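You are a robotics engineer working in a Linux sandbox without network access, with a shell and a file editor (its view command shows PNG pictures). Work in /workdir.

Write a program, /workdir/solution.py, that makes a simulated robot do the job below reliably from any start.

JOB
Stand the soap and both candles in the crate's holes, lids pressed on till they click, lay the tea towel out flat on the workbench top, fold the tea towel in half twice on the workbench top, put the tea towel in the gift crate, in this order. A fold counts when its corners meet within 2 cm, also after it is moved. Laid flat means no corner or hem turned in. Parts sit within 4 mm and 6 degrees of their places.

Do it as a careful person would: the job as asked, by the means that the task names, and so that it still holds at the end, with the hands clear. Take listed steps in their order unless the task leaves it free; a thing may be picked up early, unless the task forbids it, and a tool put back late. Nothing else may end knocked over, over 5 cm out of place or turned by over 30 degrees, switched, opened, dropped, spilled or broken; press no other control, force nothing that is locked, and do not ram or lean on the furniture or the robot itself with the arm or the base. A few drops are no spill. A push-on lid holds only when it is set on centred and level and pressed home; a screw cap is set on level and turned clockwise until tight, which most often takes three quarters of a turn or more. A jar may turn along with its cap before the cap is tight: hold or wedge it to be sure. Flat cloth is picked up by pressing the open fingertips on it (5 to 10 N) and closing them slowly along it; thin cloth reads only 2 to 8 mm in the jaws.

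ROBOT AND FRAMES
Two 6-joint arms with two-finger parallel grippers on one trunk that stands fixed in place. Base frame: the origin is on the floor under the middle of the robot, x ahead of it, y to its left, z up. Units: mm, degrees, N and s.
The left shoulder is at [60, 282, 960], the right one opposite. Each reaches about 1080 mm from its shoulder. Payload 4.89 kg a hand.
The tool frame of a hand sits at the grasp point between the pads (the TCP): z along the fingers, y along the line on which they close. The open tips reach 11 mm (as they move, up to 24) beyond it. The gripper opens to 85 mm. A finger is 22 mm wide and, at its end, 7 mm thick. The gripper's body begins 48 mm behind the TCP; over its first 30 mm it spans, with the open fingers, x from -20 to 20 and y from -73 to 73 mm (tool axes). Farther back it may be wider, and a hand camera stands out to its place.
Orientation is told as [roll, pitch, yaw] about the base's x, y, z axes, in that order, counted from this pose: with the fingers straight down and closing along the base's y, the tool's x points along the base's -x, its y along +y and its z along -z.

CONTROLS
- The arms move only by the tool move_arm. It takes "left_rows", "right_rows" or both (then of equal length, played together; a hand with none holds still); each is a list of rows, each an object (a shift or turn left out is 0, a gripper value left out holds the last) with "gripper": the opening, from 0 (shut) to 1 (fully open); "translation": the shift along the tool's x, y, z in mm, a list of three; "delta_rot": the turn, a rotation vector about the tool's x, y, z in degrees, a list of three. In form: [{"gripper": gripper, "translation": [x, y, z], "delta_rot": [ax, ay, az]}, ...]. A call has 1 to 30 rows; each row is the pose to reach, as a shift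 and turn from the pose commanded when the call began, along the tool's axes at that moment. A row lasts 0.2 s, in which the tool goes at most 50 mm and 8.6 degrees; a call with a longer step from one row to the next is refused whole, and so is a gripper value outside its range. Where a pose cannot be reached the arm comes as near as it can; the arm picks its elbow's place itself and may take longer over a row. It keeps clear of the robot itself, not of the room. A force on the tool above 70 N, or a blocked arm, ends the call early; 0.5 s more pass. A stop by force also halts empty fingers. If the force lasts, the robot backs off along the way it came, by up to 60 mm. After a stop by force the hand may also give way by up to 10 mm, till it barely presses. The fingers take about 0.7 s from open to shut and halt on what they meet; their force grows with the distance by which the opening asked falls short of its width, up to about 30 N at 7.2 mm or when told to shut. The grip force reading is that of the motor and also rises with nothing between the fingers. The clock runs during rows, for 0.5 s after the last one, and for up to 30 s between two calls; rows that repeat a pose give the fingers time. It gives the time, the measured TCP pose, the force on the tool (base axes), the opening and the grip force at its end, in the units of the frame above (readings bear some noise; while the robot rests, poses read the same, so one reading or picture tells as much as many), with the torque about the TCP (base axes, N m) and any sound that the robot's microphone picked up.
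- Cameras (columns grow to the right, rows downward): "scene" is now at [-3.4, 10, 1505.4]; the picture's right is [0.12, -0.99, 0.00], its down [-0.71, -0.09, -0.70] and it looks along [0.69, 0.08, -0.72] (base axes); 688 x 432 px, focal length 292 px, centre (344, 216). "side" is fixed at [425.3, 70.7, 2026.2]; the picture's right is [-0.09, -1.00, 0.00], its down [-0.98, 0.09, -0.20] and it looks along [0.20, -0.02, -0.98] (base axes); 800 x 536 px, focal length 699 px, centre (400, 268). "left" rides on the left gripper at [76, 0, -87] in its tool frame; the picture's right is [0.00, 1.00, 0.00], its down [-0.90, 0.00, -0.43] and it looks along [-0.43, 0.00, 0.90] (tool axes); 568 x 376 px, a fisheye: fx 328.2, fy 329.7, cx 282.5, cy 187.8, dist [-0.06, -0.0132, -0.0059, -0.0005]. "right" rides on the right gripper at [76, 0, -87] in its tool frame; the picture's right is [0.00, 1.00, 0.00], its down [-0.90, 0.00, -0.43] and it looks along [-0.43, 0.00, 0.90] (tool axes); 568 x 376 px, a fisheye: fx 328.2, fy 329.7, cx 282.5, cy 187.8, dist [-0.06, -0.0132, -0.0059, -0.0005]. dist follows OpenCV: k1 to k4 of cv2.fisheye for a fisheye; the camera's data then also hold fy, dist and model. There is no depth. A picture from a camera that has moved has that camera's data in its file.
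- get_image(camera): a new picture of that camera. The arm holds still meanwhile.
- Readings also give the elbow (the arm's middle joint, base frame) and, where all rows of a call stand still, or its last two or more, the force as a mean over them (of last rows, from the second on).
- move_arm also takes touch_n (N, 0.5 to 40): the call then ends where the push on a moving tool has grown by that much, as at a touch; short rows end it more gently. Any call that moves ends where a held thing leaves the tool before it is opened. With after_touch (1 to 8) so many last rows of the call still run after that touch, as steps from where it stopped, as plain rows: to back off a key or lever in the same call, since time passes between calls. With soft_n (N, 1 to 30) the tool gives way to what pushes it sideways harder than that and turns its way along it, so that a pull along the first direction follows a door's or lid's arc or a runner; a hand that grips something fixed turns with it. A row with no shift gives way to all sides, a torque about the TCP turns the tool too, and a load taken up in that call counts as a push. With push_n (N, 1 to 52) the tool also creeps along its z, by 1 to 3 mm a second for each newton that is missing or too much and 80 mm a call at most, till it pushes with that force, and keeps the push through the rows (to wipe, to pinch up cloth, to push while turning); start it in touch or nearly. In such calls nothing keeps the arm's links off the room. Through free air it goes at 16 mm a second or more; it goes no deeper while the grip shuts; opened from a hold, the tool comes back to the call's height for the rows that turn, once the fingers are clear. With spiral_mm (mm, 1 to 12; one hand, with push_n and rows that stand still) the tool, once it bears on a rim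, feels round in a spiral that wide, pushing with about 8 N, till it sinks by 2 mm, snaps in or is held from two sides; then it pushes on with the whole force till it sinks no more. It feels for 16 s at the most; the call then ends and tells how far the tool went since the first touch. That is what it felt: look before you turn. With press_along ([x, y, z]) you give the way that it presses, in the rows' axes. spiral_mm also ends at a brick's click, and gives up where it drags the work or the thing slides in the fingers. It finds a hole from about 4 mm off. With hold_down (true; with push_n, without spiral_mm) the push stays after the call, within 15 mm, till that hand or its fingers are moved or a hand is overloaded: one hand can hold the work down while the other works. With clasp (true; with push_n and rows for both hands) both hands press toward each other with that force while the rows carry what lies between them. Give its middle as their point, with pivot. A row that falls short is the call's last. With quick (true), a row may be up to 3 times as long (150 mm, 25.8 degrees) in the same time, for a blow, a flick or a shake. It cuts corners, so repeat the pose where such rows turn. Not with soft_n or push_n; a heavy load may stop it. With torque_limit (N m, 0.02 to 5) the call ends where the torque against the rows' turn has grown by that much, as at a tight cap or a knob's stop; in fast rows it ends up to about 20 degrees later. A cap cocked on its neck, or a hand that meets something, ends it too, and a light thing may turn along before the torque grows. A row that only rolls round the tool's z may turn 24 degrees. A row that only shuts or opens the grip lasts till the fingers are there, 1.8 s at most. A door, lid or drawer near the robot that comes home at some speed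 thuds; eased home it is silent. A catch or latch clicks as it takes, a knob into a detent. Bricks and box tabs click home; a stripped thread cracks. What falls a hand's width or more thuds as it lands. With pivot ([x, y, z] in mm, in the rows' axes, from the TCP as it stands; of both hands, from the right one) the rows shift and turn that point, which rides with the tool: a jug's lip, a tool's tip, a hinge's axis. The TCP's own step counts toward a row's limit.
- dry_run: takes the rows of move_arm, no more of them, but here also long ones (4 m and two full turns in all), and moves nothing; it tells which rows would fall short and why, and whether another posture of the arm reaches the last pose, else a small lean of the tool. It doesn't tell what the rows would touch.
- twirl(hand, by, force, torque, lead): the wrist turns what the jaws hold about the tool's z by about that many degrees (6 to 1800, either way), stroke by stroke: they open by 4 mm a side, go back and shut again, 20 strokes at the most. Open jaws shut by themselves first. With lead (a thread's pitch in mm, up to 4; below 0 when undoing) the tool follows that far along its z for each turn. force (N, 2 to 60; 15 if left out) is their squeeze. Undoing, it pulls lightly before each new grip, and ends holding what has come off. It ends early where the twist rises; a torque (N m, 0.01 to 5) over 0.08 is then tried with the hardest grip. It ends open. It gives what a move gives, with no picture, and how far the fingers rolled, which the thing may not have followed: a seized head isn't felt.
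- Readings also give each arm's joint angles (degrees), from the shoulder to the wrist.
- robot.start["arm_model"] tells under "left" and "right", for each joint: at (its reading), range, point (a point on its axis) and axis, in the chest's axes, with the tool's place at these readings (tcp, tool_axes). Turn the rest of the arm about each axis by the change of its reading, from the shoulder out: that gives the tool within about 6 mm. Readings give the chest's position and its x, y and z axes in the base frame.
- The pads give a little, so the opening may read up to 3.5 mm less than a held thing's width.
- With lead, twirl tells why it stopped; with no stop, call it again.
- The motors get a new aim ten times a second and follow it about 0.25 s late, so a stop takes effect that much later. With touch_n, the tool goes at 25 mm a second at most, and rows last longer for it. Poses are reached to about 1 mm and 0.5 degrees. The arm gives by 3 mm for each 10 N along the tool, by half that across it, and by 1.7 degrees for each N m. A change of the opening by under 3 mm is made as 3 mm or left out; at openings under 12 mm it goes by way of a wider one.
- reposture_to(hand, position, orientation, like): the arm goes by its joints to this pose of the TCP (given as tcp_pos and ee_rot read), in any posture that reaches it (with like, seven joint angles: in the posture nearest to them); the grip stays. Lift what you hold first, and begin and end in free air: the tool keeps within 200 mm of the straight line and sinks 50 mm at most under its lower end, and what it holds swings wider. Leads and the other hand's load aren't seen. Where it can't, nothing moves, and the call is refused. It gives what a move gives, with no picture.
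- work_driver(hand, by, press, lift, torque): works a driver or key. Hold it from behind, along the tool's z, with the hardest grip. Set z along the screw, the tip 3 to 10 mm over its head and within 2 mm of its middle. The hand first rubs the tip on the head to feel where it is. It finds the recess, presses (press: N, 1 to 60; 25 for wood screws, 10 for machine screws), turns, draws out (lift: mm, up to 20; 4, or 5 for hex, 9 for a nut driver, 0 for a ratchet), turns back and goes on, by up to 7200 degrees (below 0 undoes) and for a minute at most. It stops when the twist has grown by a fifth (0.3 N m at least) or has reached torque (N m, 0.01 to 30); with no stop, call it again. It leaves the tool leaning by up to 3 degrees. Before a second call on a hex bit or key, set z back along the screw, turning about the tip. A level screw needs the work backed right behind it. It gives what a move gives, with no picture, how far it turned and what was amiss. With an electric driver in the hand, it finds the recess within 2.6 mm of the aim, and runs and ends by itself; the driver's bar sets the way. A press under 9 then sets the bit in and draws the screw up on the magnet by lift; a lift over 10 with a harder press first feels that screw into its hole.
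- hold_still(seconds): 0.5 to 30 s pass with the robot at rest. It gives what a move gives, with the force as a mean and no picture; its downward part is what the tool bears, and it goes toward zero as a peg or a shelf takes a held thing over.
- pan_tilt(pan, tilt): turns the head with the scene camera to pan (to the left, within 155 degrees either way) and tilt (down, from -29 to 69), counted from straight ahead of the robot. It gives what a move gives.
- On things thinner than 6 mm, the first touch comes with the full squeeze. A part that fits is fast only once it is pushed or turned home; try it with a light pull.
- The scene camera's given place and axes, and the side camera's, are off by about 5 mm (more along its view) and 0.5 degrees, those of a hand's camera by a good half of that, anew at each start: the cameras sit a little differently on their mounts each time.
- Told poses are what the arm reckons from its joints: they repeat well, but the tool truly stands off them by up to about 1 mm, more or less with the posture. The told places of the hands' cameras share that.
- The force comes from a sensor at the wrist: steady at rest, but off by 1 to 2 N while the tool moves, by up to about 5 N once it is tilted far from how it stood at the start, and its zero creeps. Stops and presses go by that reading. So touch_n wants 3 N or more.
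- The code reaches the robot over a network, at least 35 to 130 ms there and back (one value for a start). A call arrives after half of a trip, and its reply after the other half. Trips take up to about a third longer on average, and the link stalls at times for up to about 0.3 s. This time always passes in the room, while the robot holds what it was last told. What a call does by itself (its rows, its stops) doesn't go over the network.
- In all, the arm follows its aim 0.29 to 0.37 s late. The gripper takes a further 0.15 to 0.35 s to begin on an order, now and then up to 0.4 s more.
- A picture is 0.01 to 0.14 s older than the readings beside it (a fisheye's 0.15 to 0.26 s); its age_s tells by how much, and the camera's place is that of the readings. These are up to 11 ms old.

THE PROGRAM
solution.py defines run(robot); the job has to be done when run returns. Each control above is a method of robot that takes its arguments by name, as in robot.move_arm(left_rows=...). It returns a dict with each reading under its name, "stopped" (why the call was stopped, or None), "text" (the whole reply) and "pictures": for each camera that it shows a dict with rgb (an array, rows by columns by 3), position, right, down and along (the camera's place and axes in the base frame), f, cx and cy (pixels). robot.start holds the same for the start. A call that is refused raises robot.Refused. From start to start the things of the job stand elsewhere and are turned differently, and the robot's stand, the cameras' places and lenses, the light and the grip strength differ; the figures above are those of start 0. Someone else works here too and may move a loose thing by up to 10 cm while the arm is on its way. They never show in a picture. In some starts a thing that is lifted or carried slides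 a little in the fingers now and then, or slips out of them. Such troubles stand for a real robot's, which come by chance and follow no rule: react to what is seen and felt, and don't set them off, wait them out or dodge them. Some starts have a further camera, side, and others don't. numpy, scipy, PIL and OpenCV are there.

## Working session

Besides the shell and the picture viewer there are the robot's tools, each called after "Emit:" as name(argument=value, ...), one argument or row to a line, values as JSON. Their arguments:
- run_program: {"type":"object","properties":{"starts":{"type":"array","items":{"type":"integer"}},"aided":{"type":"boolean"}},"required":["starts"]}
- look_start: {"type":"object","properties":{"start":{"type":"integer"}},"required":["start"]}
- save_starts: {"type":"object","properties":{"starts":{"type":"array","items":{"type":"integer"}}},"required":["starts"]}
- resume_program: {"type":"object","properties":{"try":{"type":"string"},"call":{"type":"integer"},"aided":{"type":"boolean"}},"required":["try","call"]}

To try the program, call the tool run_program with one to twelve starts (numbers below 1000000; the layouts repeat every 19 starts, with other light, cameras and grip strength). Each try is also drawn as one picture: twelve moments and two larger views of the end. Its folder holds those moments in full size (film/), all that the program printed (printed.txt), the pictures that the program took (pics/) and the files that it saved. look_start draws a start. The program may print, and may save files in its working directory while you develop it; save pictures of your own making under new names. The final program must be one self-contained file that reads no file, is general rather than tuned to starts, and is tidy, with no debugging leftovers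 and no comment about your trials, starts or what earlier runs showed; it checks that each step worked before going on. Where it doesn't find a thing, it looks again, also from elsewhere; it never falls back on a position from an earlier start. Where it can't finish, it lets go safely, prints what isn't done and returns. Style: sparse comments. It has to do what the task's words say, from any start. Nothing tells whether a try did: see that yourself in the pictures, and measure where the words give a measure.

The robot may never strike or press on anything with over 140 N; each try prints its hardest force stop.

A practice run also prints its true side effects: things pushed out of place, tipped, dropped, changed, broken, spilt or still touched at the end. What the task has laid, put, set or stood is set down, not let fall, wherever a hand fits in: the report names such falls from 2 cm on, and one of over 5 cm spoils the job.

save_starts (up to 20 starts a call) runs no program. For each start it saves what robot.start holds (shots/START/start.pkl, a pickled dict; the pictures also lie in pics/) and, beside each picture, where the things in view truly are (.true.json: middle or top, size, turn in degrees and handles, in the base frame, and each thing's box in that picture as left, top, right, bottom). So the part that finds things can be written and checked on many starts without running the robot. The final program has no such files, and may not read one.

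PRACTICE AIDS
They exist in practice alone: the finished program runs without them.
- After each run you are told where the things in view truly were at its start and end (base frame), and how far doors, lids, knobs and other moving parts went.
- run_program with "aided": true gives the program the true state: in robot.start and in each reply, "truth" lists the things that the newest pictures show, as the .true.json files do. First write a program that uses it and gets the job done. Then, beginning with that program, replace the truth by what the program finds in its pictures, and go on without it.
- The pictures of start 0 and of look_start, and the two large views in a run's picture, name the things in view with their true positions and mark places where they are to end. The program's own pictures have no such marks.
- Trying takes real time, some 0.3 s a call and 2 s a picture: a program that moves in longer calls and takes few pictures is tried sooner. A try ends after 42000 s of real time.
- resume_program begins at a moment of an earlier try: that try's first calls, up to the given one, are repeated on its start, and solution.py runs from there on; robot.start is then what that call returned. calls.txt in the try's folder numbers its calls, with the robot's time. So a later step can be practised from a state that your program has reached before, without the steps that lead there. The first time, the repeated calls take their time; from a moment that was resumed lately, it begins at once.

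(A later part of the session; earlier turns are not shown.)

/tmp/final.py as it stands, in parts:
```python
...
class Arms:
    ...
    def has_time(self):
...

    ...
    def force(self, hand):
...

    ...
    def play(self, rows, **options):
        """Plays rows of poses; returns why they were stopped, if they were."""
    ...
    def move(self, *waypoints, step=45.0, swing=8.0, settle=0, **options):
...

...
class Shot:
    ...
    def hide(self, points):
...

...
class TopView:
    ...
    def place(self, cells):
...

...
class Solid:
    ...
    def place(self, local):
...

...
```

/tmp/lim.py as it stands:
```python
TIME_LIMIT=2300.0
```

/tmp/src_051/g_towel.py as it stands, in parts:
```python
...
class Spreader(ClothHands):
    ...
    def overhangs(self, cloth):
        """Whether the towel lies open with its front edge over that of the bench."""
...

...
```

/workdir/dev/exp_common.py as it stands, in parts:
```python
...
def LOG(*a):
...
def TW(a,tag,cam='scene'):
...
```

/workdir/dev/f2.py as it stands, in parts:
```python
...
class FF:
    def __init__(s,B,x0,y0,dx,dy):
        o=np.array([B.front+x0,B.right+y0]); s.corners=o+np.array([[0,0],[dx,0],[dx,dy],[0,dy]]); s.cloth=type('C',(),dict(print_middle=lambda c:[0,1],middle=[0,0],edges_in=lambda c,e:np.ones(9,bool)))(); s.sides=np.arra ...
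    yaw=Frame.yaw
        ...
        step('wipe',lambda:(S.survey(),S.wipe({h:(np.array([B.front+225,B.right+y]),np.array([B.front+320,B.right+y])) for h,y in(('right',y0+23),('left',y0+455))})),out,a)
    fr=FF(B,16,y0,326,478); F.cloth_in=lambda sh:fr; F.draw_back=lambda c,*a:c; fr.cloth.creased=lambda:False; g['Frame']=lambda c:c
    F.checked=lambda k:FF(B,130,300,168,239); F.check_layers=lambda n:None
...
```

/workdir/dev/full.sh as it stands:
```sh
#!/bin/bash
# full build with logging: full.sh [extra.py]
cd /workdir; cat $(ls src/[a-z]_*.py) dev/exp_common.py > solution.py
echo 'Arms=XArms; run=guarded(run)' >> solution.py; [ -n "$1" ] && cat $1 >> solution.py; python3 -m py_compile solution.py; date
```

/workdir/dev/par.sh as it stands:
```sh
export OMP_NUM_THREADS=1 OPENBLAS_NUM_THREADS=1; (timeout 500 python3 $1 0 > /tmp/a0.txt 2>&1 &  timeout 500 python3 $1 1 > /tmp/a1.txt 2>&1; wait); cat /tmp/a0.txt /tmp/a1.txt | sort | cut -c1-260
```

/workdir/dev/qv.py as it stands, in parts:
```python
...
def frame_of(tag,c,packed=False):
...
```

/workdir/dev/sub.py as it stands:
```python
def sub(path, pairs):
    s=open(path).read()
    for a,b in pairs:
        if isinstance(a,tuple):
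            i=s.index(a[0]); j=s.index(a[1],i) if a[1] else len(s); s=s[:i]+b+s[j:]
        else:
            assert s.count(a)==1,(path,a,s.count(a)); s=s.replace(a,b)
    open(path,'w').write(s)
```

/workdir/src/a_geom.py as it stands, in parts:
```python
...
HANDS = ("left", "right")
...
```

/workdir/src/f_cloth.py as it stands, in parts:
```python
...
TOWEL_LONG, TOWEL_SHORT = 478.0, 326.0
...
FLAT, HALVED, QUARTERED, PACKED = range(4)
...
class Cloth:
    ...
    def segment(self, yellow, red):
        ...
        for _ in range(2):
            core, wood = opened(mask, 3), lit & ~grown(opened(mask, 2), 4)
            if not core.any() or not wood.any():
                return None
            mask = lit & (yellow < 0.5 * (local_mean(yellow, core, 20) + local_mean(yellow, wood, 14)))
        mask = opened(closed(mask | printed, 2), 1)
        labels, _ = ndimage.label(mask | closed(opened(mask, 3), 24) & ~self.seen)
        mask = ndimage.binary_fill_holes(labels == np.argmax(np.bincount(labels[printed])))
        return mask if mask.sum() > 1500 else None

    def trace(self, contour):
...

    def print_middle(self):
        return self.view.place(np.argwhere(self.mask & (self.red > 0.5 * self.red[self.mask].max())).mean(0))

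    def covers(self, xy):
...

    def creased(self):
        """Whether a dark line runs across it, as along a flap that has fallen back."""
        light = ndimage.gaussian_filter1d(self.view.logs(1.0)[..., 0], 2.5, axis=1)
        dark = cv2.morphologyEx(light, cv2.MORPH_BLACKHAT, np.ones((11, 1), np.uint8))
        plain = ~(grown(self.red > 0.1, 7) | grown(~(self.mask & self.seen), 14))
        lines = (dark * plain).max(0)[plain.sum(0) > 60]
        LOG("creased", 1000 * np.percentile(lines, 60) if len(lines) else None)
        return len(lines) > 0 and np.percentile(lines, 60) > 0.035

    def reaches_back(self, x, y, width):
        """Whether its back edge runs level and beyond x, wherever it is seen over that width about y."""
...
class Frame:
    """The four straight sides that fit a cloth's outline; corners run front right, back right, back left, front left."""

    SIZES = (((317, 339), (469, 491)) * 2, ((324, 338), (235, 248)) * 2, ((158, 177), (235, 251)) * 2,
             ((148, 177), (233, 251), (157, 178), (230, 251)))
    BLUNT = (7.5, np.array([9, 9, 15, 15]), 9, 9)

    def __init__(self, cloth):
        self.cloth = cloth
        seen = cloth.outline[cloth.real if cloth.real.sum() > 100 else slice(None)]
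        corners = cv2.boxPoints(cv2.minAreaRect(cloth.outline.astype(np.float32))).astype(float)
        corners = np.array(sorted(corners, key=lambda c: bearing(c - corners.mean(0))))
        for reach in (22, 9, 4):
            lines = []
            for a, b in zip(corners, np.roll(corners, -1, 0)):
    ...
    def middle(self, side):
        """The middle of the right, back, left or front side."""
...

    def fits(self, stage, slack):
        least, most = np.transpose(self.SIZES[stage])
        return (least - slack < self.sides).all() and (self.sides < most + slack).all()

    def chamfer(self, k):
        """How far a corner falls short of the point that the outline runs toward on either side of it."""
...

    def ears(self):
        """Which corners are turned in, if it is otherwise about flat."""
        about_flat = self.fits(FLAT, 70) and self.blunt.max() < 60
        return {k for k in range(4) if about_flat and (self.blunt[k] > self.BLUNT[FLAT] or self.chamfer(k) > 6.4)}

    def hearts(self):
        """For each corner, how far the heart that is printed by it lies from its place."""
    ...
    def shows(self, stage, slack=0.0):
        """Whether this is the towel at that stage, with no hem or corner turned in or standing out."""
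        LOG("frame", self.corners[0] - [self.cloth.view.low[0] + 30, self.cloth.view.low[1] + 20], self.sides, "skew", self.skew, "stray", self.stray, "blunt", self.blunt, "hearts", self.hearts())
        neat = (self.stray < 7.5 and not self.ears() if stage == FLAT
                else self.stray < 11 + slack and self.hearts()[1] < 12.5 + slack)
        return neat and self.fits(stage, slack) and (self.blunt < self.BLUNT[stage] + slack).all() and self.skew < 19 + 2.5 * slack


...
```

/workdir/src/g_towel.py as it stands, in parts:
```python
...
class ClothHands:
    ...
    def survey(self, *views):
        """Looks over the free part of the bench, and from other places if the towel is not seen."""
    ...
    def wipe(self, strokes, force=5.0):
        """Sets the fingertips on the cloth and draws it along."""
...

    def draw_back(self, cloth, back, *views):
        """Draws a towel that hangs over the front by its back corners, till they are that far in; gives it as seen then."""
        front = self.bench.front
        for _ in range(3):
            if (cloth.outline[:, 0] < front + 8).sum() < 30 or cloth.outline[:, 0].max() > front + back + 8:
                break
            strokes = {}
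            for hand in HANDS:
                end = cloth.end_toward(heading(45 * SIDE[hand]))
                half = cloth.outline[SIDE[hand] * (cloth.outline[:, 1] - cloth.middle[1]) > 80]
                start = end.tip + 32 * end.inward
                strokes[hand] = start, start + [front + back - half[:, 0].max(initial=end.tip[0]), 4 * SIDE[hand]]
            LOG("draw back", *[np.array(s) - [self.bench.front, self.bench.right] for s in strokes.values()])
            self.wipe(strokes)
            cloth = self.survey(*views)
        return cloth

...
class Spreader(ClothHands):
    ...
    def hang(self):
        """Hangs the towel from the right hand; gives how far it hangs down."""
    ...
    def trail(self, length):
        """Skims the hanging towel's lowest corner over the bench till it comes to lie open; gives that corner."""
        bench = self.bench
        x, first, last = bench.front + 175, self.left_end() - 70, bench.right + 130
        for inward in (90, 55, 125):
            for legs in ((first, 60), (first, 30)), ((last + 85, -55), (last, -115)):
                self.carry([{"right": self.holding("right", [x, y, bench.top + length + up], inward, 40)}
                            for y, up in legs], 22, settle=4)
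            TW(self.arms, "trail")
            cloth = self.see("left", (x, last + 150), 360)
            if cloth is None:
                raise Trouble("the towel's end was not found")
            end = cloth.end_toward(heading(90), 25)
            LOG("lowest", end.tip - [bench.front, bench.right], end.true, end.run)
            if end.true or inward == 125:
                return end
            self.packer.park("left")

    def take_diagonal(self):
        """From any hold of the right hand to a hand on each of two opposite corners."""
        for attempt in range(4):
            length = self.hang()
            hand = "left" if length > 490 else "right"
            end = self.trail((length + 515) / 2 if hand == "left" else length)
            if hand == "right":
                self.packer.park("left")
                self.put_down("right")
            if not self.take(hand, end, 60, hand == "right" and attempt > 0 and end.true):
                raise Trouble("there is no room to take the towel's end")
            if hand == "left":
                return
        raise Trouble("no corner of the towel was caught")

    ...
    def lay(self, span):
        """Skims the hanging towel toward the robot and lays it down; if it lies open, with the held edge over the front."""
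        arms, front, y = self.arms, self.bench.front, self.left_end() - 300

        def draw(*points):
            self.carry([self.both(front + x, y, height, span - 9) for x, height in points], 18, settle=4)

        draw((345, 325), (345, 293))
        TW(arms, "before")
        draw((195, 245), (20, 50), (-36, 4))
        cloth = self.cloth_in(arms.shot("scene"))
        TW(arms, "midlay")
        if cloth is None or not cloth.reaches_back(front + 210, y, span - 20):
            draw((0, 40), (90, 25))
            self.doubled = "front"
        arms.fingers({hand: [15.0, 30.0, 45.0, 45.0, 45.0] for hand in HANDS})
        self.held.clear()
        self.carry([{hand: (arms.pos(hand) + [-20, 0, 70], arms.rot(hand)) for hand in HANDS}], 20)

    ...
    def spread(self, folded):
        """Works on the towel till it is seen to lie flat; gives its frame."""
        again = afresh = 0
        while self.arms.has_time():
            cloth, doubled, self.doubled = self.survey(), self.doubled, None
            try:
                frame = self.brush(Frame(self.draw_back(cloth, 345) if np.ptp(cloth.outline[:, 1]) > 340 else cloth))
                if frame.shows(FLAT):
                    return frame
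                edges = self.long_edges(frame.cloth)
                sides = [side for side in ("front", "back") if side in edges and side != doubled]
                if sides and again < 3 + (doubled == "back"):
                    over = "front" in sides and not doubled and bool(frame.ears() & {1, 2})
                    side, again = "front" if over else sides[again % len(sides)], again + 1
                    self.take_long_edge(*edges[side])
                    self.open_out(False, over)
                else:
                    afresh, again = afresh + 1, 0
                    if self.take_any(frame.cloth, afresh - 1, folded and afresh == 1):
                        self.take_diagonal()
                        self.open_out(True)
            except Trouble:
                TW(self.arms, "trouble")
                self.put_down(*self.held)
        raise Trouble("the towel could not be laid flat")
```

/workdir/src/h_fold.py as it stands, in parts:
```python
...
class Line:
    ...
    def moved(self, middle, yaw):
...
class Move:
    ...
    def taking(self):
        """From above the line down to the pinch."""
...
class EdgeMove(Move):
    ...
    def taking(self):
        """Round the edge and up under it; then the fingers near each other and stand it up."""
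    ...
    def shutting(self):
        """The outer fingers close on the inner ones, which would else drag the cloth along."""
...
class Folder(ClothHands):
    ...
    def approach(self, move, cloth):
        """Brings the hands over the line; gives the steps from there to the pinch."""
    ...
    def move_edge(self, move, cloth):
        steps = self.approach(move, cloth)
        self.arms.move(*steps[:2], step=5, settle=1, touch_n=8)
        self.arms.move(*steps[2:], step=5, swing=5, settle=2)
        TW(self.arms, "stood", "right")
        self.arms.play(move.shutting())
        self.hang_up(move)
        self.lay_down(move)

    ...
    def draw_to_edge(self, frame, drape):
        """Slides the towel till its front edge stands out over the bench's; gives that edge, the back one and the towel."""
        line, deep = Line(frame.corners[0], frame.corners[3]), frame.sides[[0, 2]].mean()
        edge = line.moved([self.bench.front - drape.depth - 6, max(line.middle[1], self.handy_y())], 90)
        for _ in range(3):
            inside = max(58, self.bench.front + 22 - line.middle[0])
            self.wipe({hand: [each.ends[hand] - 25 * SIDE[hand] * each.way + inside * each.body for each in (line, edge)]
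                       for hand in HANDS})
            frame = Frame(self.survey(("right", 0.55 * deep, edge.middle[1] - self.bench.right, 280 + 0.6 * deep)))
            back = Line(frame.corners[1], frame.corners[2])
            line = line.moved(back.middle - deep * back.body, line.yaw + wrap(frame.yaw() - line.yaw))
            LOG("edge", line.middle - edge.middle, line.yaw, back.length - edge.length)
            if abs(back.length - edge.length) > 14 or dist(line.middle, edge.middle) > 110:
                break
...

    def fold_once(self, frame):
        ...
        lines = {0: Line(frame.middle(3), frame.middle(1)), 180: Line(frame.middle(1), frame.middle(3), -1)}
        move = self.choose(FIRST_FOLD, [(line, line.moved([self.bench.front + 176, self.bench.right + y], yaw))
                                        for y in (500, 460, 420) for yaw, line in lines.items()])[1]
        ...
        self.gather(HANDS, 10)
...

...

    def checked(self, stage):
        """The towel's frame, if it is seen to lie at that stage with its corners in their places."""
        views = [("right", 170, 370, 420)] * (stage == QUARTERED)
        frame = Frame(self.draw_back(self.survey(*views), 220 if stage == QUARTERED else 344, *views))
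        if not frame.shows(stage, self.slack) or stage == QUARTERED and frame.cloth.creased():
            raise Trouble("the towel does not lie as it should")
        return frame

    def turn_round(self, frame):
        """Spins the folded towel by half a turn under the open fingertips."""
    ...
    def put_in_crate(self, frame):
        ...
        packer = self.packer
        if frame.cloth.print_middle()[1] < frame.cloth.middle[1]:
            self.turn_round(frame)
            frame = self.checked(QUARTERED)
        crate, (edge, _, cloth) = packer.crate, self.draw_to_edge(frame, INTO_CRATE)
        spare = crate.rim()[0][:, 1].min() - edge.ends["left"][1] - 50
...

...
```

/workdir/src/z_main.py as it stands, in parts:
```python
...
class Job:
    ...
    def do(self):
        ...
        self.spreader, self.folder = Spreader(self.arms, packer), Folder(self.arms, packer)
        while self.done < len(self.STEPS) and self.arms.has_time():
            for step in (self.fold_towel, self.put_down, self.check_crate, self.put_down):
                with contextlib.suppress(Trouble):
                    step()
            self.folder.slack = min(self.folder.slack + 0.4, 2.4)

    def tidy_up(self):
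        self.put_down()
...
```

```bash
cd /workdir; cp -r src src_before_final_fixes; cd dev; export PYTHONPATH=.:$PYTHONPATH; cat > ed.py <<'EOF'
from sub import sub
sub('../src/f_cloth.py',[
("""        return mask if mask.sum() > 1500 else None
""","""        return mask if 1500 < mask.sum() < 1.25 * TOWEL_LONG * TOWEL_SHORT else None
"""),
("""    def creased(self):
""","""    def creased(self, slack):
"""),
("""np.percentile(lines, 60) > 0.035
""","""np.percentile(lines, 60) > 0.02 + 0.01 * slack
"""),
("""    SIZES = (((317, 339), (469, 491)) * 2, ((324, 338), (235, 248)) * 2, ((158, 177), (235, 251)) * 2,
             ((148, 177), (233, 251), (157, 178), (230, 251)))
    BLUNT = (7.5, np.array([9, 9, 15, 15]), 9, 9)
""","""    # Limits for each stage, with the hems on the right.
    SIZES = (((317, 339), (469, 491)) * 2, ((324, 338), (235, 248)) * 2, ((157, 179), (230, 251)) * 2,
             ((157, 179), (230, 251), (148, 179), (230, 251)))
    BLUNT = (7.5, (9, 9, 15, 15), (9, 9, 13, 13), (9, 9, 13, 13))
    HEART_OFF = {HALVED: 12.5, QUARTERED: 13, PACKED: 17.5}
"""),
("""    def fits(self, stage, slack):
        least, most = np.transpose(self.SIZES[stage])
        return (least - slack < self.sides).all() and (self.sides < most + slack).all()
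""","""    def fits(self, stage, slack, turn=0):
        least, most = np.roll(self.SIZES[stage], turn, 0).T
        return (least - slack < self.sides).all() and (self.sides < most + slack).all()
"""),
("""    def ears(self):
        \"\"\"Which corners are turned in, if it is otherwise about flat.\"\"\"
        about_flat = self.fits(FLAT, 70) and self.blunt.max() < 60
        return {k for k in range(4) if about_flat and (self.blunt[k] > self.BLUNT[FLAT] or self.chamfer(k) > 6.4)}
""","""    def ears(self, strict=True):
        \"\"\"Which corners are turned in, if it is otherwise about flat; strict with the one that the folds will hide.\"\"\"
        if not self.fits(FLAT, 70) or self.blunt.max() > 60:
            return set()
        return {k for k, (blunt, chamfer) in enumerate(zip(self.blunt, map(self.chamfer, range(4))))
                if blunt > self.BLUNT[FLAT] or chamfer > 6.4 or strict and k == 2 and blunt + chamfer > 9.5}
"""),
("""        neat = (self.stray < 7.5 and not self.ears() if stage == FLAT
                else self.stray < 11 + slack and self.hearts()[1] < 12.5 + slack)
        return neat and self.fits(stage, slack) and (self.blunt < self.BLUNT[stage] + slack).all() and self.skew < 19 + 2.5 * slack
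""","""        turn = 0 if self.cloth.hems_on_right() else 2
        neat = (self.stray < 7.5 and not self.ears(strict=False) if stage == FLAT
                else self.stray < 11 + slack and self.hearts()[1] < self.HEART_OFF[stage] + slack)
        return (neat and self.fits(stage, slack, turn) and self.skew < 19 + 2.5 * slack
                and (np.roll(self.blunt, turn) - slack < self.BLUNT[stage]).all())
"""),
("""    def print_middle(self):
        return self.view.place(np.argwhere(self.mask & (self.red > 0.5 * self.red[self.mask].max())).mean(0))
""","""    def hems_on_right(self):
        \"\"\"Whether the print, which runs along the hems, lies mostly in its right half.\"\"\"
        ink = self.mask & (self.red > 0.5 * self.red[self.mask].max())
        return self.view.place(np.argwhere(ink).mean(0))[1] < self.middle[1]
"""),
])
sub('../src/g_towel.py',[
("""    def draw_back(self, cloth, back, *views):
""","""    def overhangs(self, cloth):
        return (cloth.outline[:, 0] < self.bench.front + 8).sum() >= 30

    def draw_back(self, cloth, back, *views):
"""),
("""            if (cloth.outline[:, 0] < front + 8).sum() < 30 or cloth.outline[:, 0].max() > front + back + 8:
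""","""            if not self.overhangs(cloth) or cloth.outline[:, 0].max() > front + back + 8:
"""),
("""            self.wipe(strokes)
            cloth = self.survey(*views)
""","""            if max(end[0] - start[0] for start, end in strokes.values()) < 5:
                break
            self.wipe(strokes)
            cloth = self.survey(*views)
"""),
("""            if end.true or inward == 125:
""","""            if end.true or inward == 125 or length < 420:
"""),
("""    def take_diagonal(self):
        \"\"\"From any hold of the right hand to a hand on each of two opposite corners.\"\"\"
        for attempt in range(4):
            length = self.hang()
            hand = "left" if length > 490 else "right"
""","""    def take_diagonal(self, folded):
        \"\"\"From any hold of the right hand to a hand on each of two opposite corners.\"\"\"
        for attempt, diagonal in enumerate((np.inf if folded else 517, 517, 517, 490, 490, 490)):
            length = self.hang()
            hand = "left" if length > diagonal else "right"
"""),
("""        if cloth is None or not cloth.reaches_back(front + 210, y, span - 20):
""","""        if span < 412 or cloth is None or not cloth.reaches_back(front + 210, y, span - 20):
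"""),
("""        again = afresh = 0
""","""        again = afresh = doubts = 0
"""),
("""                if frame.shows(FLAT):
                    return frame
""","""                if frame.shows(FLAT):
                    doubts += 1
                    if not frame.ears() or doubts > 2:
                        return frame
"""),
("""                        self.take_diagonal()
""","""                        self.take_diagonal(folded and afresh == 1)
"""),
])
sub('../src/h_fold.py',[
("""        steps = self.approach(move, cloth)
        self.arms.move(*steps[:2], step=5, settle=1, touch_n=8)
        self.arms.move(*steps[2:], step=5, swing=5, settle=2)
        TW(self.arms, "stood", "right")
        self.arms.play(move.shutting())
""","""        \"\"\"Takes the edge, a little farther out if a finger catches under the bench top, and lays it on its goal.\"\"\"
        arms = self.arms
        arms.move(*self.approach(move, cloth)[:2], step=5, settle=1, touch_n=8)
        for _ in range(3):
            if not arms.move(move.taking()[3], step=3, touch_n=6):
                break
            LOG("hooked", [arms.force(hand).round().tolist() for hand in HANDS])
            move.line = move.line.moved(move.line.middle - [3, 0], move.line.yaw)
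            arms.move(move.taking()[2], step=3, settle=1)
        arms.move(*move.taking()[3:], step=5, swing=5, settle=2)
        TW(self.arms, "stood", "right")
        arms.play(move.shutting())
"""),
("""[self.bench.front - drape.depth - 6, max""","""[self.bench.front - drape.depth - 7, max"""),
("""line.moved([self.bench.front + 176, self.bench.right + y], yaw))""","""line.moved([self.bench.front + 181, self.bench.right + y], yaw))"""),
("""        frame = Frame(self.draw_back(self.survey(*views), 220 if stage == QUARTERED else 344, *views))
        if not frame.shows(stage, self.slack) or stage == QUARTERED and frame.cloth.creased():
""","""        frame = Frame(self.draw_back(self.survey(*views), (345, 350, 220)[stage], *views))
        if (not frame.shows(stage, self.slack) or stage == HALVED and self.overhangs(frame.cloth)
                or stage == QUARTERED and frame.cloth.creased(self.slack)):
"""),
("""        if frame.cloth.print_middle()[1] < frame.cloth.middle[1]:
""","""        if frame.cloth.hems_on_right():
"""),
])
sub('../src/z_main.py',[
("""        while self.done < len(self.STEPS) and self.arms.has_time():
""","""        missed = 0
        while self.done < len(self.STEPS) and missed < 5 and self.arms.has_time():
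"""),
("""            self.folder.slack = min(self.folder.slack + 0.4, 2.4)
""","""            self.folder.slack = min(self.folder.slack + 0.4, 2.4)
            missed = 0 if self.done else missed + 1
"""),
])
sub('f2.py',[("print_middle=lambda c:[0,1]","hems_on_right=lambda c:False"),("fr.cloth.creased=lambda:False","fr.cloth.creased=lambda s:False")])
EOF
python3 ed.py; cd ..; grep -n "print_middle" -r src dev/*.py | head; cat dev/stg.py; STEPS=trail,edge,over,wipe,f1,f2,turn,crate,out bash dev/par.sh dev/f2.py
```

```text
dev/ed.py:48:("""    def print_middle(self):
dev/ed.py:131:("""        if frame.cloth.print_middle()[1] < frame.cloth.middle[1]:
dev/ed.py:145:sub('f2.py',[("print_middle=lambda c:[0,1]","hems_on_right=lambda c:False"),("fr.cloth.creased=lambda:False","fr.cloth.creased=lambda s:False")])
import sys,re,glob,ast,numpy as np,itertools
def cs(l): return np.array(ast.literal_eval(l[l.index('[['):l.index(']]')+2]),float)
R={1:[],2:[],3:[]}
for d in sorted(glob.glob('/workdir/runs/06[4589]_start*')):
    L=open(d+'/log.txt').read().splitlines(); fresh=False; last=None
    for i,l in enumerate(L):
        w=l.split()
        if w[2]=='TW': c=cs(l); tag=w[3]
        if w[2]=='TW' and w[3]=='down': fresh=True
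        if w[2]=='TROUBLE': fresh=False
        if w[2]=='frame' and fresh:
            b=re.findall(r'\[[^\]]*\]',l); s=np.array(eval(b[1])); bl=np.array(eval(b[2])); h=eval(b[3],{'inf':99})[1]
            sk=float(l.split('skew ')[1].split()[0]); st=float(l.split('stray ')[1].split()[0])
            D=np.sort([np.linalg.norm(p[:2]-q[:2]) for p,q in itertools.combinations(c,2)])
            k=3 if tag=='packed' else 1 if s[0]>260 else 2
            if tag=='packed': fresh=False
            R[k].append((D[1] if k==1 else D[-1],d[-11:].replace('_start',':'),w[1],s,sk,st,bl,h))
import pickle; pickle.dump(R,open('/tmp/stg.pkl','wb'))
for k in R:
    print('stage',k,len(R[k]))
    for e,d,c,s,sk,st,bl,h in sorted(R[k],key=lambda r:r[0]):
        print('%3.0f'%e,d,c,*s.round().astype(int),'k%.0f s%.0f b'%(sk,st),*bl.round().astype(int),'h%.0f'%h)
 0 568 -530 room 18(0s) trail 29(1s) take 51(0s) trail 29(1s) take 42(0s) survey 78(0s) edge 32(0s) lay 21(1s) edge 32(0s) over 22(1s) brush 11(0s) 0 wipe 16(0s) f1 22(5s) f2 20(2s) turn 42(0s) crate 18(14s) out 17(1s) home 18(0s) 0 [(180,(-10,10),(28,25,(-10,
 1 518 -380 room 18(1s) trail 20(1s) take 21(0s) trail 27(1s) take 27(1s) survey 11(0s) edge 44(0s) lay 21(1s) edge 44(0s) over 22(1s) brush 13(1s) 0 wipe 16(0s) f1 20(6s) f2 20(2s) turn 42(0s) crate 18(4s) out 18(1s) home 18(1s) 0 [(0,(10,-10),(36,35,(20,-10)
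 2 418 -580 room 17(1s) trail 20(1s) take 36(0s) trail 24(1s) take 29(0s) survey 85(0s) edge 21(0s) lay 21(1s) edge 21(0s) over 21(1s) brush 11(0s) 0 wipe 16(0s) f1 11(5s) f2 20(2s) turn 42(0s) crate 18(2s) out 18(1s) home 17(1s) 0 [(180,(-10,10),(36,35,(-10,2
 3 468 -480 room 31(0s) trail 20(1s) take 21(0s) trail 22(1s) take 13(0s) survey 42(0s) edge 22(0s) lay 22(1s) edge 22(0s) over 22(1s) brush 10(0s) 0 wipe 16(0s) f1 17(6s) f2 20(2s) turn 42(0s) crate 20(2s) out 21(1s) home 31(0s) 0 [(180,(-10,10),(28,35,(-10,2
 4 518 -480 room 83(0s) trail 20(1s) take 39(0s) trail 27(1s) take 28(0s) survey 43(0s) edge 28(0s) lay 24(1s) edge 28(0s) over 24(1s) brush 11(0s) 0 wipe 16(0s) f1 22(4s) f2 20(2s) turn 42(0s) crate 20(14s) out 20(1s) home 21(0s) 0 [(180,(-10,10),(28,35,(-10,
 5 518 -480 room 33(1s) trail 20(1s) take 39(0s) trail 27(1s) take 28(0s) survey 42(0s) edge 22(0s) lay 22(1s) edge 22(0s) over 22(1s) brush 10(0s) 0 wipe 16(0s) f1 17(4s) f2 20(2s) turn 42(0s) crate 20(2s) out 28(1s) home 33(1s) 0 [(180,(-10,10),(28,35,(-10,2
 6 418 -430 room 18(0s) trail 20(1s) take 21(0s) trail 22(1s) take 12(0s) survey 17(0s) edge 47(0s) lay 22(1s) edge 47(0s) over 23(1s) brush 12(0s) 0 wipe 16(0s) f1 21(8s) f2 20(2s) turn 42(0s) crate 18(7s) out 17(1s) home 18(0s) 0 [(0,(10,-10),(28,35,(20,-10)
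 7 418 -530 room 18(0s) trail 20(1s) take 21(0s) trail 24(1s) take 15(0s) survey 78(0s) edge 37(0s) lay 22(1s) edge 37(0s) over 23(1s) brush 10(0s) 1 wipe 16(0s) f1 23(6s) f2 20(2s) turn 42(0s) crate 18(6s) out 17(1s) home 18(0s) 0 [(180,(-10,10),(28,35,(-10,2
 8 518 -480 room 17(0s) trail 20(1s) take 39(0s) trail 27(1s) take 28(0s) survey 42(0s) edge 22(0s) lay 22(1s) edge 22(0s) over 22(1s) brush 10(0s) 0 wipe 16(0s) f1 17(4s) f2 20(2s) turn 42(0s) crate 18(15s) out 17(1s) home 17(0s) 0 [(180,(-10,10),(28,35,(-10,
 9 468 -480 room 18(1s) trail 20(1s) take 21(0s) trail 22(1s) take 13(0s) survey 42(0s) edge 22(0s) lay 22(1s) edge 22(0s) over 22(1s) brush 10(0s) 0 wipe 16(0s) f1 17(7s) f2 20(2s) turn 42(0s) crate 18(2s) out 18(1s) home 18(1s) 0 [(180,(-10,10),(28,35,(-10,2
10 418 -480 room 84(0s) trail 20(1s) take 21(0s) trail 24(1s) take 14(0s) survey 42(0s) edge 27(0s) lay 24(1s) edge 27(0s) over 24(1s) brush 11(0s) 0 wipe 16(0s) f1 22(8s) f2 20(2s) turn 42(0s) crate 20(2s) out 20(1s) home 31(0s) 0 [(0,(10,-10),(28,35,(20,-10)
11 468 -380 room 18(0s) trail 20(1s) take 21(0s) trail 27(1s) take 23(1s) survey 7(0s) edge 43(0s) lay 22(1s) edge 43(0s) over 24(1s) brush 12(1s) 0 wipe 11(0s) f1 17(8s) f2 18(2s) turn 42(0s) crate 18(14s) out 17(1s) home 18(0s) 0 [(0,(10,-10),(28,35,(20,-10)
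12 418 -480 room 18(0s) trail 20(1s) take 21(0s) trail 23(1s) take 14(0s) survey 42(0s) edge 22(0s) lay 22(1s) edge 22(0s) over 22(1s) brush 11(0s) 0 wipe 16(0s) f1 17(8s) f2 20(2s) turn 42(0s) crate 18(5s) out 17(1s) home 18(0s) 0 [(0,(10,-10),(28,35,(20,-10)
13 418 -380 room 18(0s) trail 20(1s) take 21(0s) trail 23(1s) take 9(0s) survey 12(0s) edge 42(0s) lay 22(1s) edge 42(0s) over 20(1s) brush 11(1s) 0 wipe 10(0s) f1 21(8s) f2 16(2s) turn 37(0s) crate 17(2s) out 18(1s) home 18(0s) 0 [(0,(10,-10),(28,35,(20,-10))
14 418 -430 room 18(0s) trail 20(1s) take 21(0s) trail 22(1s) take 12(0s) survey 17(0s) edge 47(0s) lay 22(1s) edge 47(0s) over 23(1s) brush 12(0s) 0 wipe 16(0s) f1 21(7s) f2 20(2s) turn 42(0s) crate 18(7s) out 17(1s) home 18(0s) 0 [(0,(10,-10),(28,35,(20,-10)
15 468 -480 room 18(1s) trail 20(1s) take 21(0s) trail 22(1s) take 13(0s) survey 42(0s) edge 22(0s) lay 22(1s) edge 22(0s) over 22(1s) brush 10(0s) 0 wipe 16(0s) f1 17(6s) f2 20(2s) turn 42(0s) crate 18(2s) out 18(1s) home 18(1s) 0 [(180,(-10,10),(28,35,(-10,2
16 568 -480 room 83(0s) trail 20(1s) take 53(0s) trail 27(1s) take 50(0s) survey 43(0s) edge 28(0s) lay 24(1s) edge 28(0s) over 25(1s) brush 11(0s) 0 wipe 16(0s) f1 21(5s) f2 20(2s) turn 42(0s) crate 20(2s) out 28(1s) home 31(0s) 0 [(180,(-10,10),(28,25,(-10,2
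17 468 -530 room 18(0s) trail 20(1s) take 39(0s) trail 24(1s) take 29(0s) survey 78(0s) edge 35(0s) lay 22(1s) edge 35(0s) over 22(1s) brush 11(0s) 0 wipe 16(0s) f1 22(5s) f2 20(2s) turn 42(0s) crate 18(2s) out 18(1s) home 18(0s) 0 [(180,(-10,10),(28,35,(-10,2
18 418 -530 room 52(1s) trail 20(1s) take 21(0s) trail 24(1s) take 15(0s) survey 78(0s) edge 37(0s) lay 22(1s) edge 37(0s) over 23(1s) brush 10(0s) 1 wipe 16(0s) f1 23(7s) f2 20(2s) turn 42(0s) crate 20(2s) out 18(1s) home 51(1s) 0 [(180,(-10,10),(28,35,(-10,2
```

```bash
cd /workdir; cat dev/qv.py | head -50; sed -n 1,40p dev/lib.py; cat dev/exp_common.py | head -70
```

```text
from lib import *
import pickle,sys
def frame_of(tag,c,packed=False):
    r,s=tag.split(':'); d='/workdir/runs/%s_start%s'%(r,s)
    o=pickle.load(open(d+'/shot%03d.pkl'%(int(c[1:])-1),'rb'))
    sh=Shot.__new__(Shot); sh.__dict__.update(o['sh']); B=Bench(*o['bench'],740.0)
    return Frame(Cloth(sh,B))
if __name__=='__main__':
    ims=[]
    for a in sys.argv[1:]:
        tag,c=a.rsplit(':',1); f=frame_of(tag,c); v=f.cloth.view
        lo=(f.corners.min(0)-15)
        t=TopView(v.shot,lo,lo+[205,275],v.z+5,0.55).rgb
        m=np.median(v.rgb[f.cloth.mask],0); t=np.clip((t/m-0.55)/0.55*255,0,255).astype(np.uint8)[::-1,::-1,::-1].copy()
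        cv2.putText(t,a,(5,15),0,0.5,(0,255,0),1); ims.append(t[:370,:498])
    while len(ims)%3: ims.append(ims[0]*0)
    cv2.imwrite('/workdir/viz/m.png',np.vstack([np.hstack(ims[i:i+3]) for i in range(0,len(ims),3)]))
import glob,json,pickle,sys,os
sys.path.insert(0,'/workdir/dev')
exec(''.join(open(f).read() for f in sorted(glob.glob('/workdir/src/[a-z]_*.py'))))
from room import things
LOG=lambda *a:None
def rot_of(r): return Rotation.from_euler('xyz',r,degrees=True).as_matrix()@FINGERS_DOWN
def start_shot(s,cam):
    st=pickle.load(open(f'/workdir/shots/{s}/start.pkl','rb'))
    poses={h:(np.array(st[h+'_tcp_pos']),rot_of(st[h+'_ee_rot'])) for h in HANDS}
    return Shot(st['pictures'][cam],poses,{h:st[h+'_finger_gap'] for h in HANDS},cam if cam in HANDS else None)
def true_bench(s):
    b=[t for t in things(s%19) if t['name']=='workbench top'][0]['top']
    return Bench(b[0]-229.5,b[1]-590,740.0)
def file_shot(path,gap=85):
    c=json.load(open(path.replace('.png','.json'))); c['rgb']=cv2.imread(path)[:,:,::-1].copy()
    cam=path.split('_')[-1][:-4]
    if cam not in HANDS: return Shot(c)
    A=np.column_stack([c[k] for k in('right','down','along')]); M=np.array([[0,1,0],[-.9025,0,-.4307],[-.4307,0,.9025]]).T
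    R=A@M.T; p=np.array(c['position'])-R@[76,0,-87]
    return Shot(c,{cam:(p,R)},{cam:gap},cam)
def draw_cloth(cl,marks=(),ymax=760):
    v=cl.view; im=v.rgb.clip(0,255).astype(np.uint8).copy(); im[~cl.seen]//=2
    f=lambda p:tuple(int(round(t)) for t in ((np.array(p[:2])-v.low)/v.step)[::-1])
    if cl.found:
        for p,r in zip(cl.outline[::2],cl.real[::2]): cv2.circle(im,f(p),0,(0,160,0) if r else (255,0,255))
        for c in cl.corners:
            cv2.circle(im,f(c.tip),5,(0,0,255) if c.true else (255,255,0),1)
            if c.true:
                cv2.line(im,f(c.tip),f(c.tip+c.hem*c.run),(255,0,0)); cv2.line(im,f(c.tip),f(c.tip+c.edge*c.run),(0,0,255))
    for m in marks: cv2.drawMarker(im,f(m),(0,255,255),0,8)
    return np.ascontiguousarray(im[:,:ymax][::-1,::-1])
def sheet(ims,cols,path='/workdir/viz/m.png',labels=None,scale=1):
    h=max(i.shape[0] for i in ims);w=max(i.shape[1] for i in ims)
    W=np.zeros((h*((len(ims)+cols-1)//cols),w*min(cols,len(ims)),3),np.uint8)
    for k,i in enumerate(ims):
        W[k//cols*h:k//cols*h+i.shape[0],k%cols*w:k%cols*w+i.shape[1]]=i
        if labels: cv2.putText(W,str(labels[k]),(k%cols*w+4,k//cols*h+18),0,0.55/min(scale,1),(0,255,255),1 if scale>0.7 else 2)
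    if scale!=1: W=cv2.resize(W,None,fx=scale,fy=scale,interpolation=cv2.INTER_AREA if scale<1 else cv2.INTER_CUBIC)
    cv2.imwrite(path,W[:,:,::-1])
def saved(run,k):
import time
ARMS=[]
def LOG(*a):
    f=lambda v: np.round(v,1).tolist() if isinstance(v,(np.ndarray,float,np.floating)) else v
    print('%.0f'%ARMS[0].state.get('t',0),'c%d'%ARMS[0].n,*[f(v) for v in a],file=open('log.txt','a'))
_init=Trouble.__init__
def _logged(self,*a): _init(self,*a); LOG('TROUBLE',*a)
Trouble.__init__=_logged
class XArms(Arms):
    dt=0;n=0
    def __init__(self,robot): super().__init__(robot); ARMS.append(self)
    def call(self,name,**kw):
        t=time.time(); o=super().call(name,**kw); self.dt=time.time()-t
        self.n=getattr(self,'n',0)+1
        return o
    def shot(self,camera):
        sh=super().shot(camera)
        self.n+=1; self.k=self.n
        import pickle
        pickle.dump((sh,getattr(self,'bench',None)),open('shot%03d.pkl'%self.k,'wb')) if 0 else pickle.dump(dict(sh=dict(sh.__dict__),bench=self.bench and (self.bench.front,self.bench.right)),open('shot%03d.pkl'%self.k,'wb'))
        return sh
    def show(s,tag,hs=HANDS):
        o=s.state
        print(tag,'t',o.get('t'),'real %.0f'%s.dt,('STOP '+o['stopped'][:70]) if o.get('stopped') else '',*[(h[0],o[h+'_tcp_pos'],o[h+'_wrist_force'],o[h+'_finger_gap']) for h in hs],flush=True)
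    def tw(s,cam='scene',tag=''):
        o=s.robot.get_image(camera=cam)
        t=[t for t in o['truth'] if t['name']=='tea towel']
        if t: print('   towel',tag,str(t[0]['own_corners']).replace('.0',''),t[0]['lies_open'],t[0]['top_z'],flush=True)
        return np.array(t[0]['own_corners']) if t else None
def setup(robot):
    a=XArms(robot)
    T=robot.start.get('truth') or []
    if not any(t['name']=='workbench top' for t in T): T=robot.get_image(camera='scene')['truth']
    b=[t for t in T if t['name']=='workbench top'][0]
    a.bench=Bench(b['top'][0]-229.5,b['top'][1]-590,740.0)
    a.truth=T
    return a
def lean_for(a,hand,p,yaws,pitches=(0,10,-10,20,-20,30,-30,40,-40,50),margin=15,alone=True):
    for pt in pitches:
        for y in yaws:
            if a.clearance({hand:(p,tool(y,pt))},alone)>margin: return y,pt
    raise Trouble('no lean %s %s %s'%(hand,p,yaws))
def tcp_for(xy,z,R,gap):
    """TCP so that the tips' lowest edge is at xy,z"""
    x=R[:,0]; e=-11*x*np.clip(x[2]/0.15,-1,1)
    return at(xy,z)-tip_reach(gap)*R[:,2]-e
def pinch(a,hand,xy,R,g=55,push=7,pics=True,n=8):
    p=tcp_for(xy,743,R,g)
    a.move({hand:(p+[0,0,60],R,g)})
    if pics: a.tw(hand)
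    a.move({hand:(p,R,g)},step=20)
    a.fingers({hand:[g]*3+list(np.linspace(g,0,n+1)[1:])},push_n=push); a.show('pinched',[hand])
    if pics: a.tw(hand)
CAM_AT=np.array([76.0,0,-87]); CAM_AX=np.array([-0.4307,0,0.9025])
def look_pose(target,d,yaw,pitch):
    R=tool(yaw,pitch); return np.asarray(target,float)-R@(CAM_AT+d*CAM_AX),R
def thing(T,name): return [t for t in T if t['name']==name and 'centre' in t]
def TW(a,tag,cam='scene'):
    o=a.robot.get_image(camera=cam); a.n+=1
    cv2.imwrite('v%03d_%s.jpg'%(a.n,tag),o['pictures'][cam]['rgb'][:,:,::-1])
    t=[t for t in o.get('truth',[]) if t['name']=='tea towel']
    B=a.bench
    if t: LOG('TW',tag,(np.array(t[0]['own_corners'])-[B.front,B.right,740]).round().astype(int).tolist(),t[0]['lies_open'],t[0]['top_z']-740)
    return np.array(t[0]['own_corners'])[:,:2] if t else None
def keep(a,P,**kw):
    import pickle
    return dict(bench=(float(a.bench.front),float(a.bench.right)),crate=np.round([*P.crate.xy,P.crate.yaw],1).tolist(),mounts={h:m.round(2).tolist() for h,m in a.mounts.items()},**kw)
def guarded(f):
    def run(robot):
        try: f(robot)
```

```bash
cd /workdir; cat > dev/replay.py <<'EOF'
from qv import *
import re,ast,collections,os
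def cs(l): return np.array(ast.literal_eval(l[l.index('[['):l.index(']]')+2]),float)
ds=sorted(glob.glob('/workdir/runs/06[89]_start*'))[int(sys.argv[1])::2]
for d in ds:
    L=open(d+'/log.txt').read().splitlines(); tag=d.split('/')[-1].replace('_start',':')
    for l in L:
        w=l.split()
        if w[2]=='TW': c=cs(l); t=w[3]
        if w[2]=='frame' and t=='survey':
            s=np.array(eval(re.findall(r'\[[^\]]*\]',l)[1]))
            k=0 if s[1]>440 and s[0]>300 else 1 if s[0]>300 and 200<s[1]<270 else 2 if s[0]<200 and 200<s[1]<270 else None
            if k is None: continue
            try: f=frame_of(tag,w[1])
            except FileNotFoundError: continue
            D=np.sort([np.linalg.norm(p[:2]-q[:2]) for p,q in itertools.combinations(c,2)])
            ok=bool(f.shows(k)) and not (k==2 and f.cloth.creased(0))
            e=(0,D[1],D[-1])[k]
            print(k,'%3.0f'%e,tag,w[1],'OK' if ok else '--', f.ears() if k==0 else f.cloth.hems_on_right())
EOF
PYTHONPATH=dev:$PYTHONPATH bash dev/par.sh dev/replay.py | awk '{printf "%s | ", $0; if (NR%4==0) print ""}'
```

```text
0   0 069:77 c186 OK set() | 0   0 069:79 c263 OK set() | 0   0 069:79 c674 OK set() | 0   0 069:80 c310 OK {2} | 
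0   0 069:81 c231 OK set() | 0   0 069:82 c207 OK set() | 0   0 069:82 c374 OK set() | 0   0 069:82 c902 -- {1} | 
0   0 069:83 c323 OK set() | 0   0 069:83 c653 OK set() | 0   0 069:83 c953 -- {2} | 0   0 069:84 c214 OK set() | 
0   0 069:84 c509 OK set() | 0   0 069:84 c725 -- set() | 0   0 069:84 c754 -- set() | 0   0 069:84 c913 -- set() | 
0   0 069:85 c283 -- {1} | 0   0 069:85 c353 OK set() | 0   0 069:85 c546 OK set() | 0   0 069:85 c747 OK {2} | 
0   0 069:85 c964 OK set() | 0   0 069:87 c306 OK set() | 0   0 069:87 c854 -- {0, 1, 2} | 0   0 069:87 c933 OK set() | 
0   0 069:89 c208 -- set() | 0   0 069:89 c285 -- {0} | 0   0 069:89 c328 OK set() | 0   0 069:90 c174 OK set() | 
0   0 069:90 c534 -- {1} | 0   0 069:90 c793 -- set() | 0   0 069:90 c893 -- set() | 0   0 069:90 c935 -- set() | 
0   0 069:90 c959 -- set() | 0   0 069:94 c286 OK set() | 0   0 069:94 c462 OK set() | 0   0 069:94 c666 OK set() | 
1   3 069:77 c217 OK True | 1   4 069:79 c696 OK True | 1   4 069:81 c253 OK True | 1   4 069:90 c196 OK True | 
1   6 069:89 c359 OK True | 1   8 069:94 c502 OK True | 1   9 069:79 c285 OK True | 1   9 069:83 c684 -- True | 
1   9 069:85 c796 OK True | 1   9 069:87 c355 OK True | 1   9 069:94 c697 OK True | 1  10 069:83 c363 OK True | 
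1  10 069:87 c964 OK True | 1  11 069:84 c531 -- True | 1  11 069:84 c535 -- True | 1  11 069:84 c548 -- True | 
1  13 069:85 c568 OK True | 1  18 069:85 c402 OK True | 1  24 069:80 c332 OK True | 1  32 069:94 c335 -- True | 
1  32 069:94 c366 -- True | 1  32 069:94 c379 -- True | 1  33 069:84 c263 -- True | 1  33 069:84 c294 -- True | 
1  33 069:84 c307 -- True | 1  36 069:82 c423 OK True | 1  40 069:82 c256 -- True | 1  41 069:82 c287 -- True | 
1  41 069:82 c300 -- True | 1 123 069:85 c844 -- True | 1 123 069:85 c857 -- True | 1 124 069:85 c450 -- True | 
1 124 069:85 c463 -- True | 1 125 069:85 c616 -- True | 1 125 069:85 c629 -- True | 2   7 069:77 c249 OK True | 
2   8 069:77 c261 OK False | 2   9 069:90 c228 OK True | 2  10 069:90 c240 OK False | 2  11 069:81 c285 OK True | 
2  11 069:81 c297 OK False | 2  11 069:87 c387 OK True | 2  11 069:87 c399 OK False | 2  14 068:72 c251 OK True | 
2  14 068:72 c263 OK False | 2  14 069:89 c391 OK True | 2  14 069:89 c395 OK True | 2  14 069:89 c408 OK True | 
2  16 069:83 c395 OK True | 2  16 069:83 c399 OK True | 2  16 069:83 c412 OK True | 2  16 069:87 c1000 -- True | 
2  16 069:87 c996 -- True | 2  16 069:94 c741 OK False | 2  17 069:83 c728 -- False | 2  17 069:83 c732 -- False | 
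2  17 069:83 c745 -- False | 2  17 069:94 c534 OK True | 2  17 069:94 c538 OK True | 2  17 069:94 c551 OK True | 
2  17 069:94 c729 OK True | 2  18 069:83 c716 OK True | 2  22 069:79 c317 -- True | 2  22 069:79 c321 -- True | 
2  22 069:79 c334 -- True | 2  22 069:79 c740 OK False | 2  24 069:79 c728 -- True | 2  26 069:80 c376 OK False | 
2  28 069:80 c364 -- True | 2  75 069:90 c298 -- True | 2  88 069:87 c476 -- False | 2 205 069:89 c684 -- True | 
2 209 069:82 c455 -- True | 2 209 069:82 c459 -- True | 2 209 069:82 c472 -- True | 2 230 069:90 c438 -- False | 
2 244 069:89 c899 -- False | 2 267 069:83 c145 -- True | 2 287 069:82 c133 -- True | 2 289 069:82 c116 -- True | 
```

```bash
cd /workdir; grep -E "c(728|732|745) (frame|creased)" runs/069_start83/log.txt; grep -E "c(996|1000) (frame|creased)" runs/069_start87/log.txt; grep -E "c(684) (frame|creased)" runs/069_start83/log.txt;  grep -E "c(531|535|548) (frame|creased)" runs/069_start84/log.txt; PYTHONPATH=dev python3 -c "
from qv import *
import lib
lib.LOG=print
for t,c in (('069:83','c728'),('069:87','c996')):
    f=frame_of(t,c); print(f.shows(2),f.cloth.creased(0))
"
```

```text
1744 c728 frame [36.7, 307.4] [165.1, 243.7, 180.3, 229.6] skew 7.0 stray 5.1 blunt [5.8, 4.3, 6.1, 1.3] hearts [9.5, 10.6, inf, inf]
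1746 c732 frame [36.5, 307.1] [165.9, 243.2, 180.6, 230.3] skew 6.7 stray 5.1 blunt [6.0, 4.2, 6.1, 1.7] hearts [10.4, 11.4, inf, inf]
1764 c745 frame [36.9, 306.8] [164.8, 242.6, 179.5, 230.7] skew 6.2 stray 5.3 blunt [6.2, 4.8, 5.9, 3.6] hearts [9.5, 10.6, inf, inf]
2486 c996 frame [141.3, 269.9] [165.1, 234.8, 167.9, 243.8] skew 1.4 stray 10.5 blunt [3.6, 6.5, 11.9, 3.2] hearts [11.4, 14.9, inf, inf]
2490 c1000 frame [141.3, 272.1] [162.7, 235.0, 165.4, 241.9] skew 2.2 stray 11.6 blunt [3.6, 6.0, 14.2, 3.7] hearts [11.4, 13.5, inf, inf]
1641 c684 frame [7.4, 253.2] [335.0, 237.3, 328.7, 240.7] skew 4.1 stray 6.8 blunt [9.4, 4.8, 1.0, 0.4] hearts [4.0, 7.1, inf, inf]
1265 c531 frame [7.6, 250.2] [338.7, 239.5, 329.4, 240.7] skew 1.0 stray 7.8 blunt [11.1, 2.9, 1.1, 3.6] hearts [2.0, 4.0, inf, inf]
1268 c535 frame [7.5, 250.1] [338.7, 239.5, 329.6, 240.6] skew 1.9 stray 8.5 blunt [11.2, 2.7, 2.0, 3.0] hearts [2.0, 4.0, inf, inf]
1284 c548 frame [7.6, 250.2] [339.2, 239.8, 329.7, 240.6] skew 1.5 stray 7.7 blunt [10.5, 3.3, 2.2, 3.3] hearts [2.0, 4.0, inf, inf]Traceback (most recent call last):
  File "<string>", line 2, in <module>
    from qv import *
  File "/workdir/dev/qv.py", line 1, in <module>
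    from lib import *
  File "/workdir/dev/lib.py", line 3, in <module>
    exec(''.join(open(f).read() for f in sorted(glob.glob('/workdir/src/[a-z]_*.py'))))
    ~~~~^^^^^^^^^^^^^^^^^^^^^^^^^^^^^^^^^^^^^^^^^^^^^^^^^^^^^^^^^^^^^^^^^^^^^^^^^^^^^^^
  File "<string>", line 7, in <module>
ModuleNotFoundError: No module named 'cv2'
```

```bash
cd /workdir/dev; export PYTHONPATH=.:$PYTHONPATH; cat > ed.py <<'EOF'
from sub import sub
sub('../src/h_fold.py',[
("""    def checked(self, stage):
""","""    def checked(self, stage, leeway=0.0):
"""),
("""        views = [("right", 170, 370, 420)] * (stage == QUARTERED)
""","""        views, slack = [("right", 170, 370, 420)] * (stage == QUARTERED), max(self.slack, leeway)
"""),
("""        if (not frame.shows(stage, self.slack) or""","""        if (not frame.shows(stage, slack) or"""),
("""frame.cloth.creased(self.slack)):""","""frame.cloth.creased(slack)):"""),
("""            self.turn_round(frame)
            frame = self.checked(QUARTERED)
""","""            self.turn_round(frame)
            frame = self.checked(QUARTERED, 1.6)
"""),
])
EOF
python3 ed.py; cd ..; echo 'TIME_LIMIT=1200.0' > /tmp/lim.py; bash dev/full.sh /tmp/lim.py; tail -3 solution.py; df -h /workdir | tail -1
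```

```text
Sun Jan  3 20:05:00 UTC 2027
    return a,P
Arms=XArms; run=guarded(run)
TIME_LIMIT=1200.0
/dev/vda        252G   12G   70G  15% /
```

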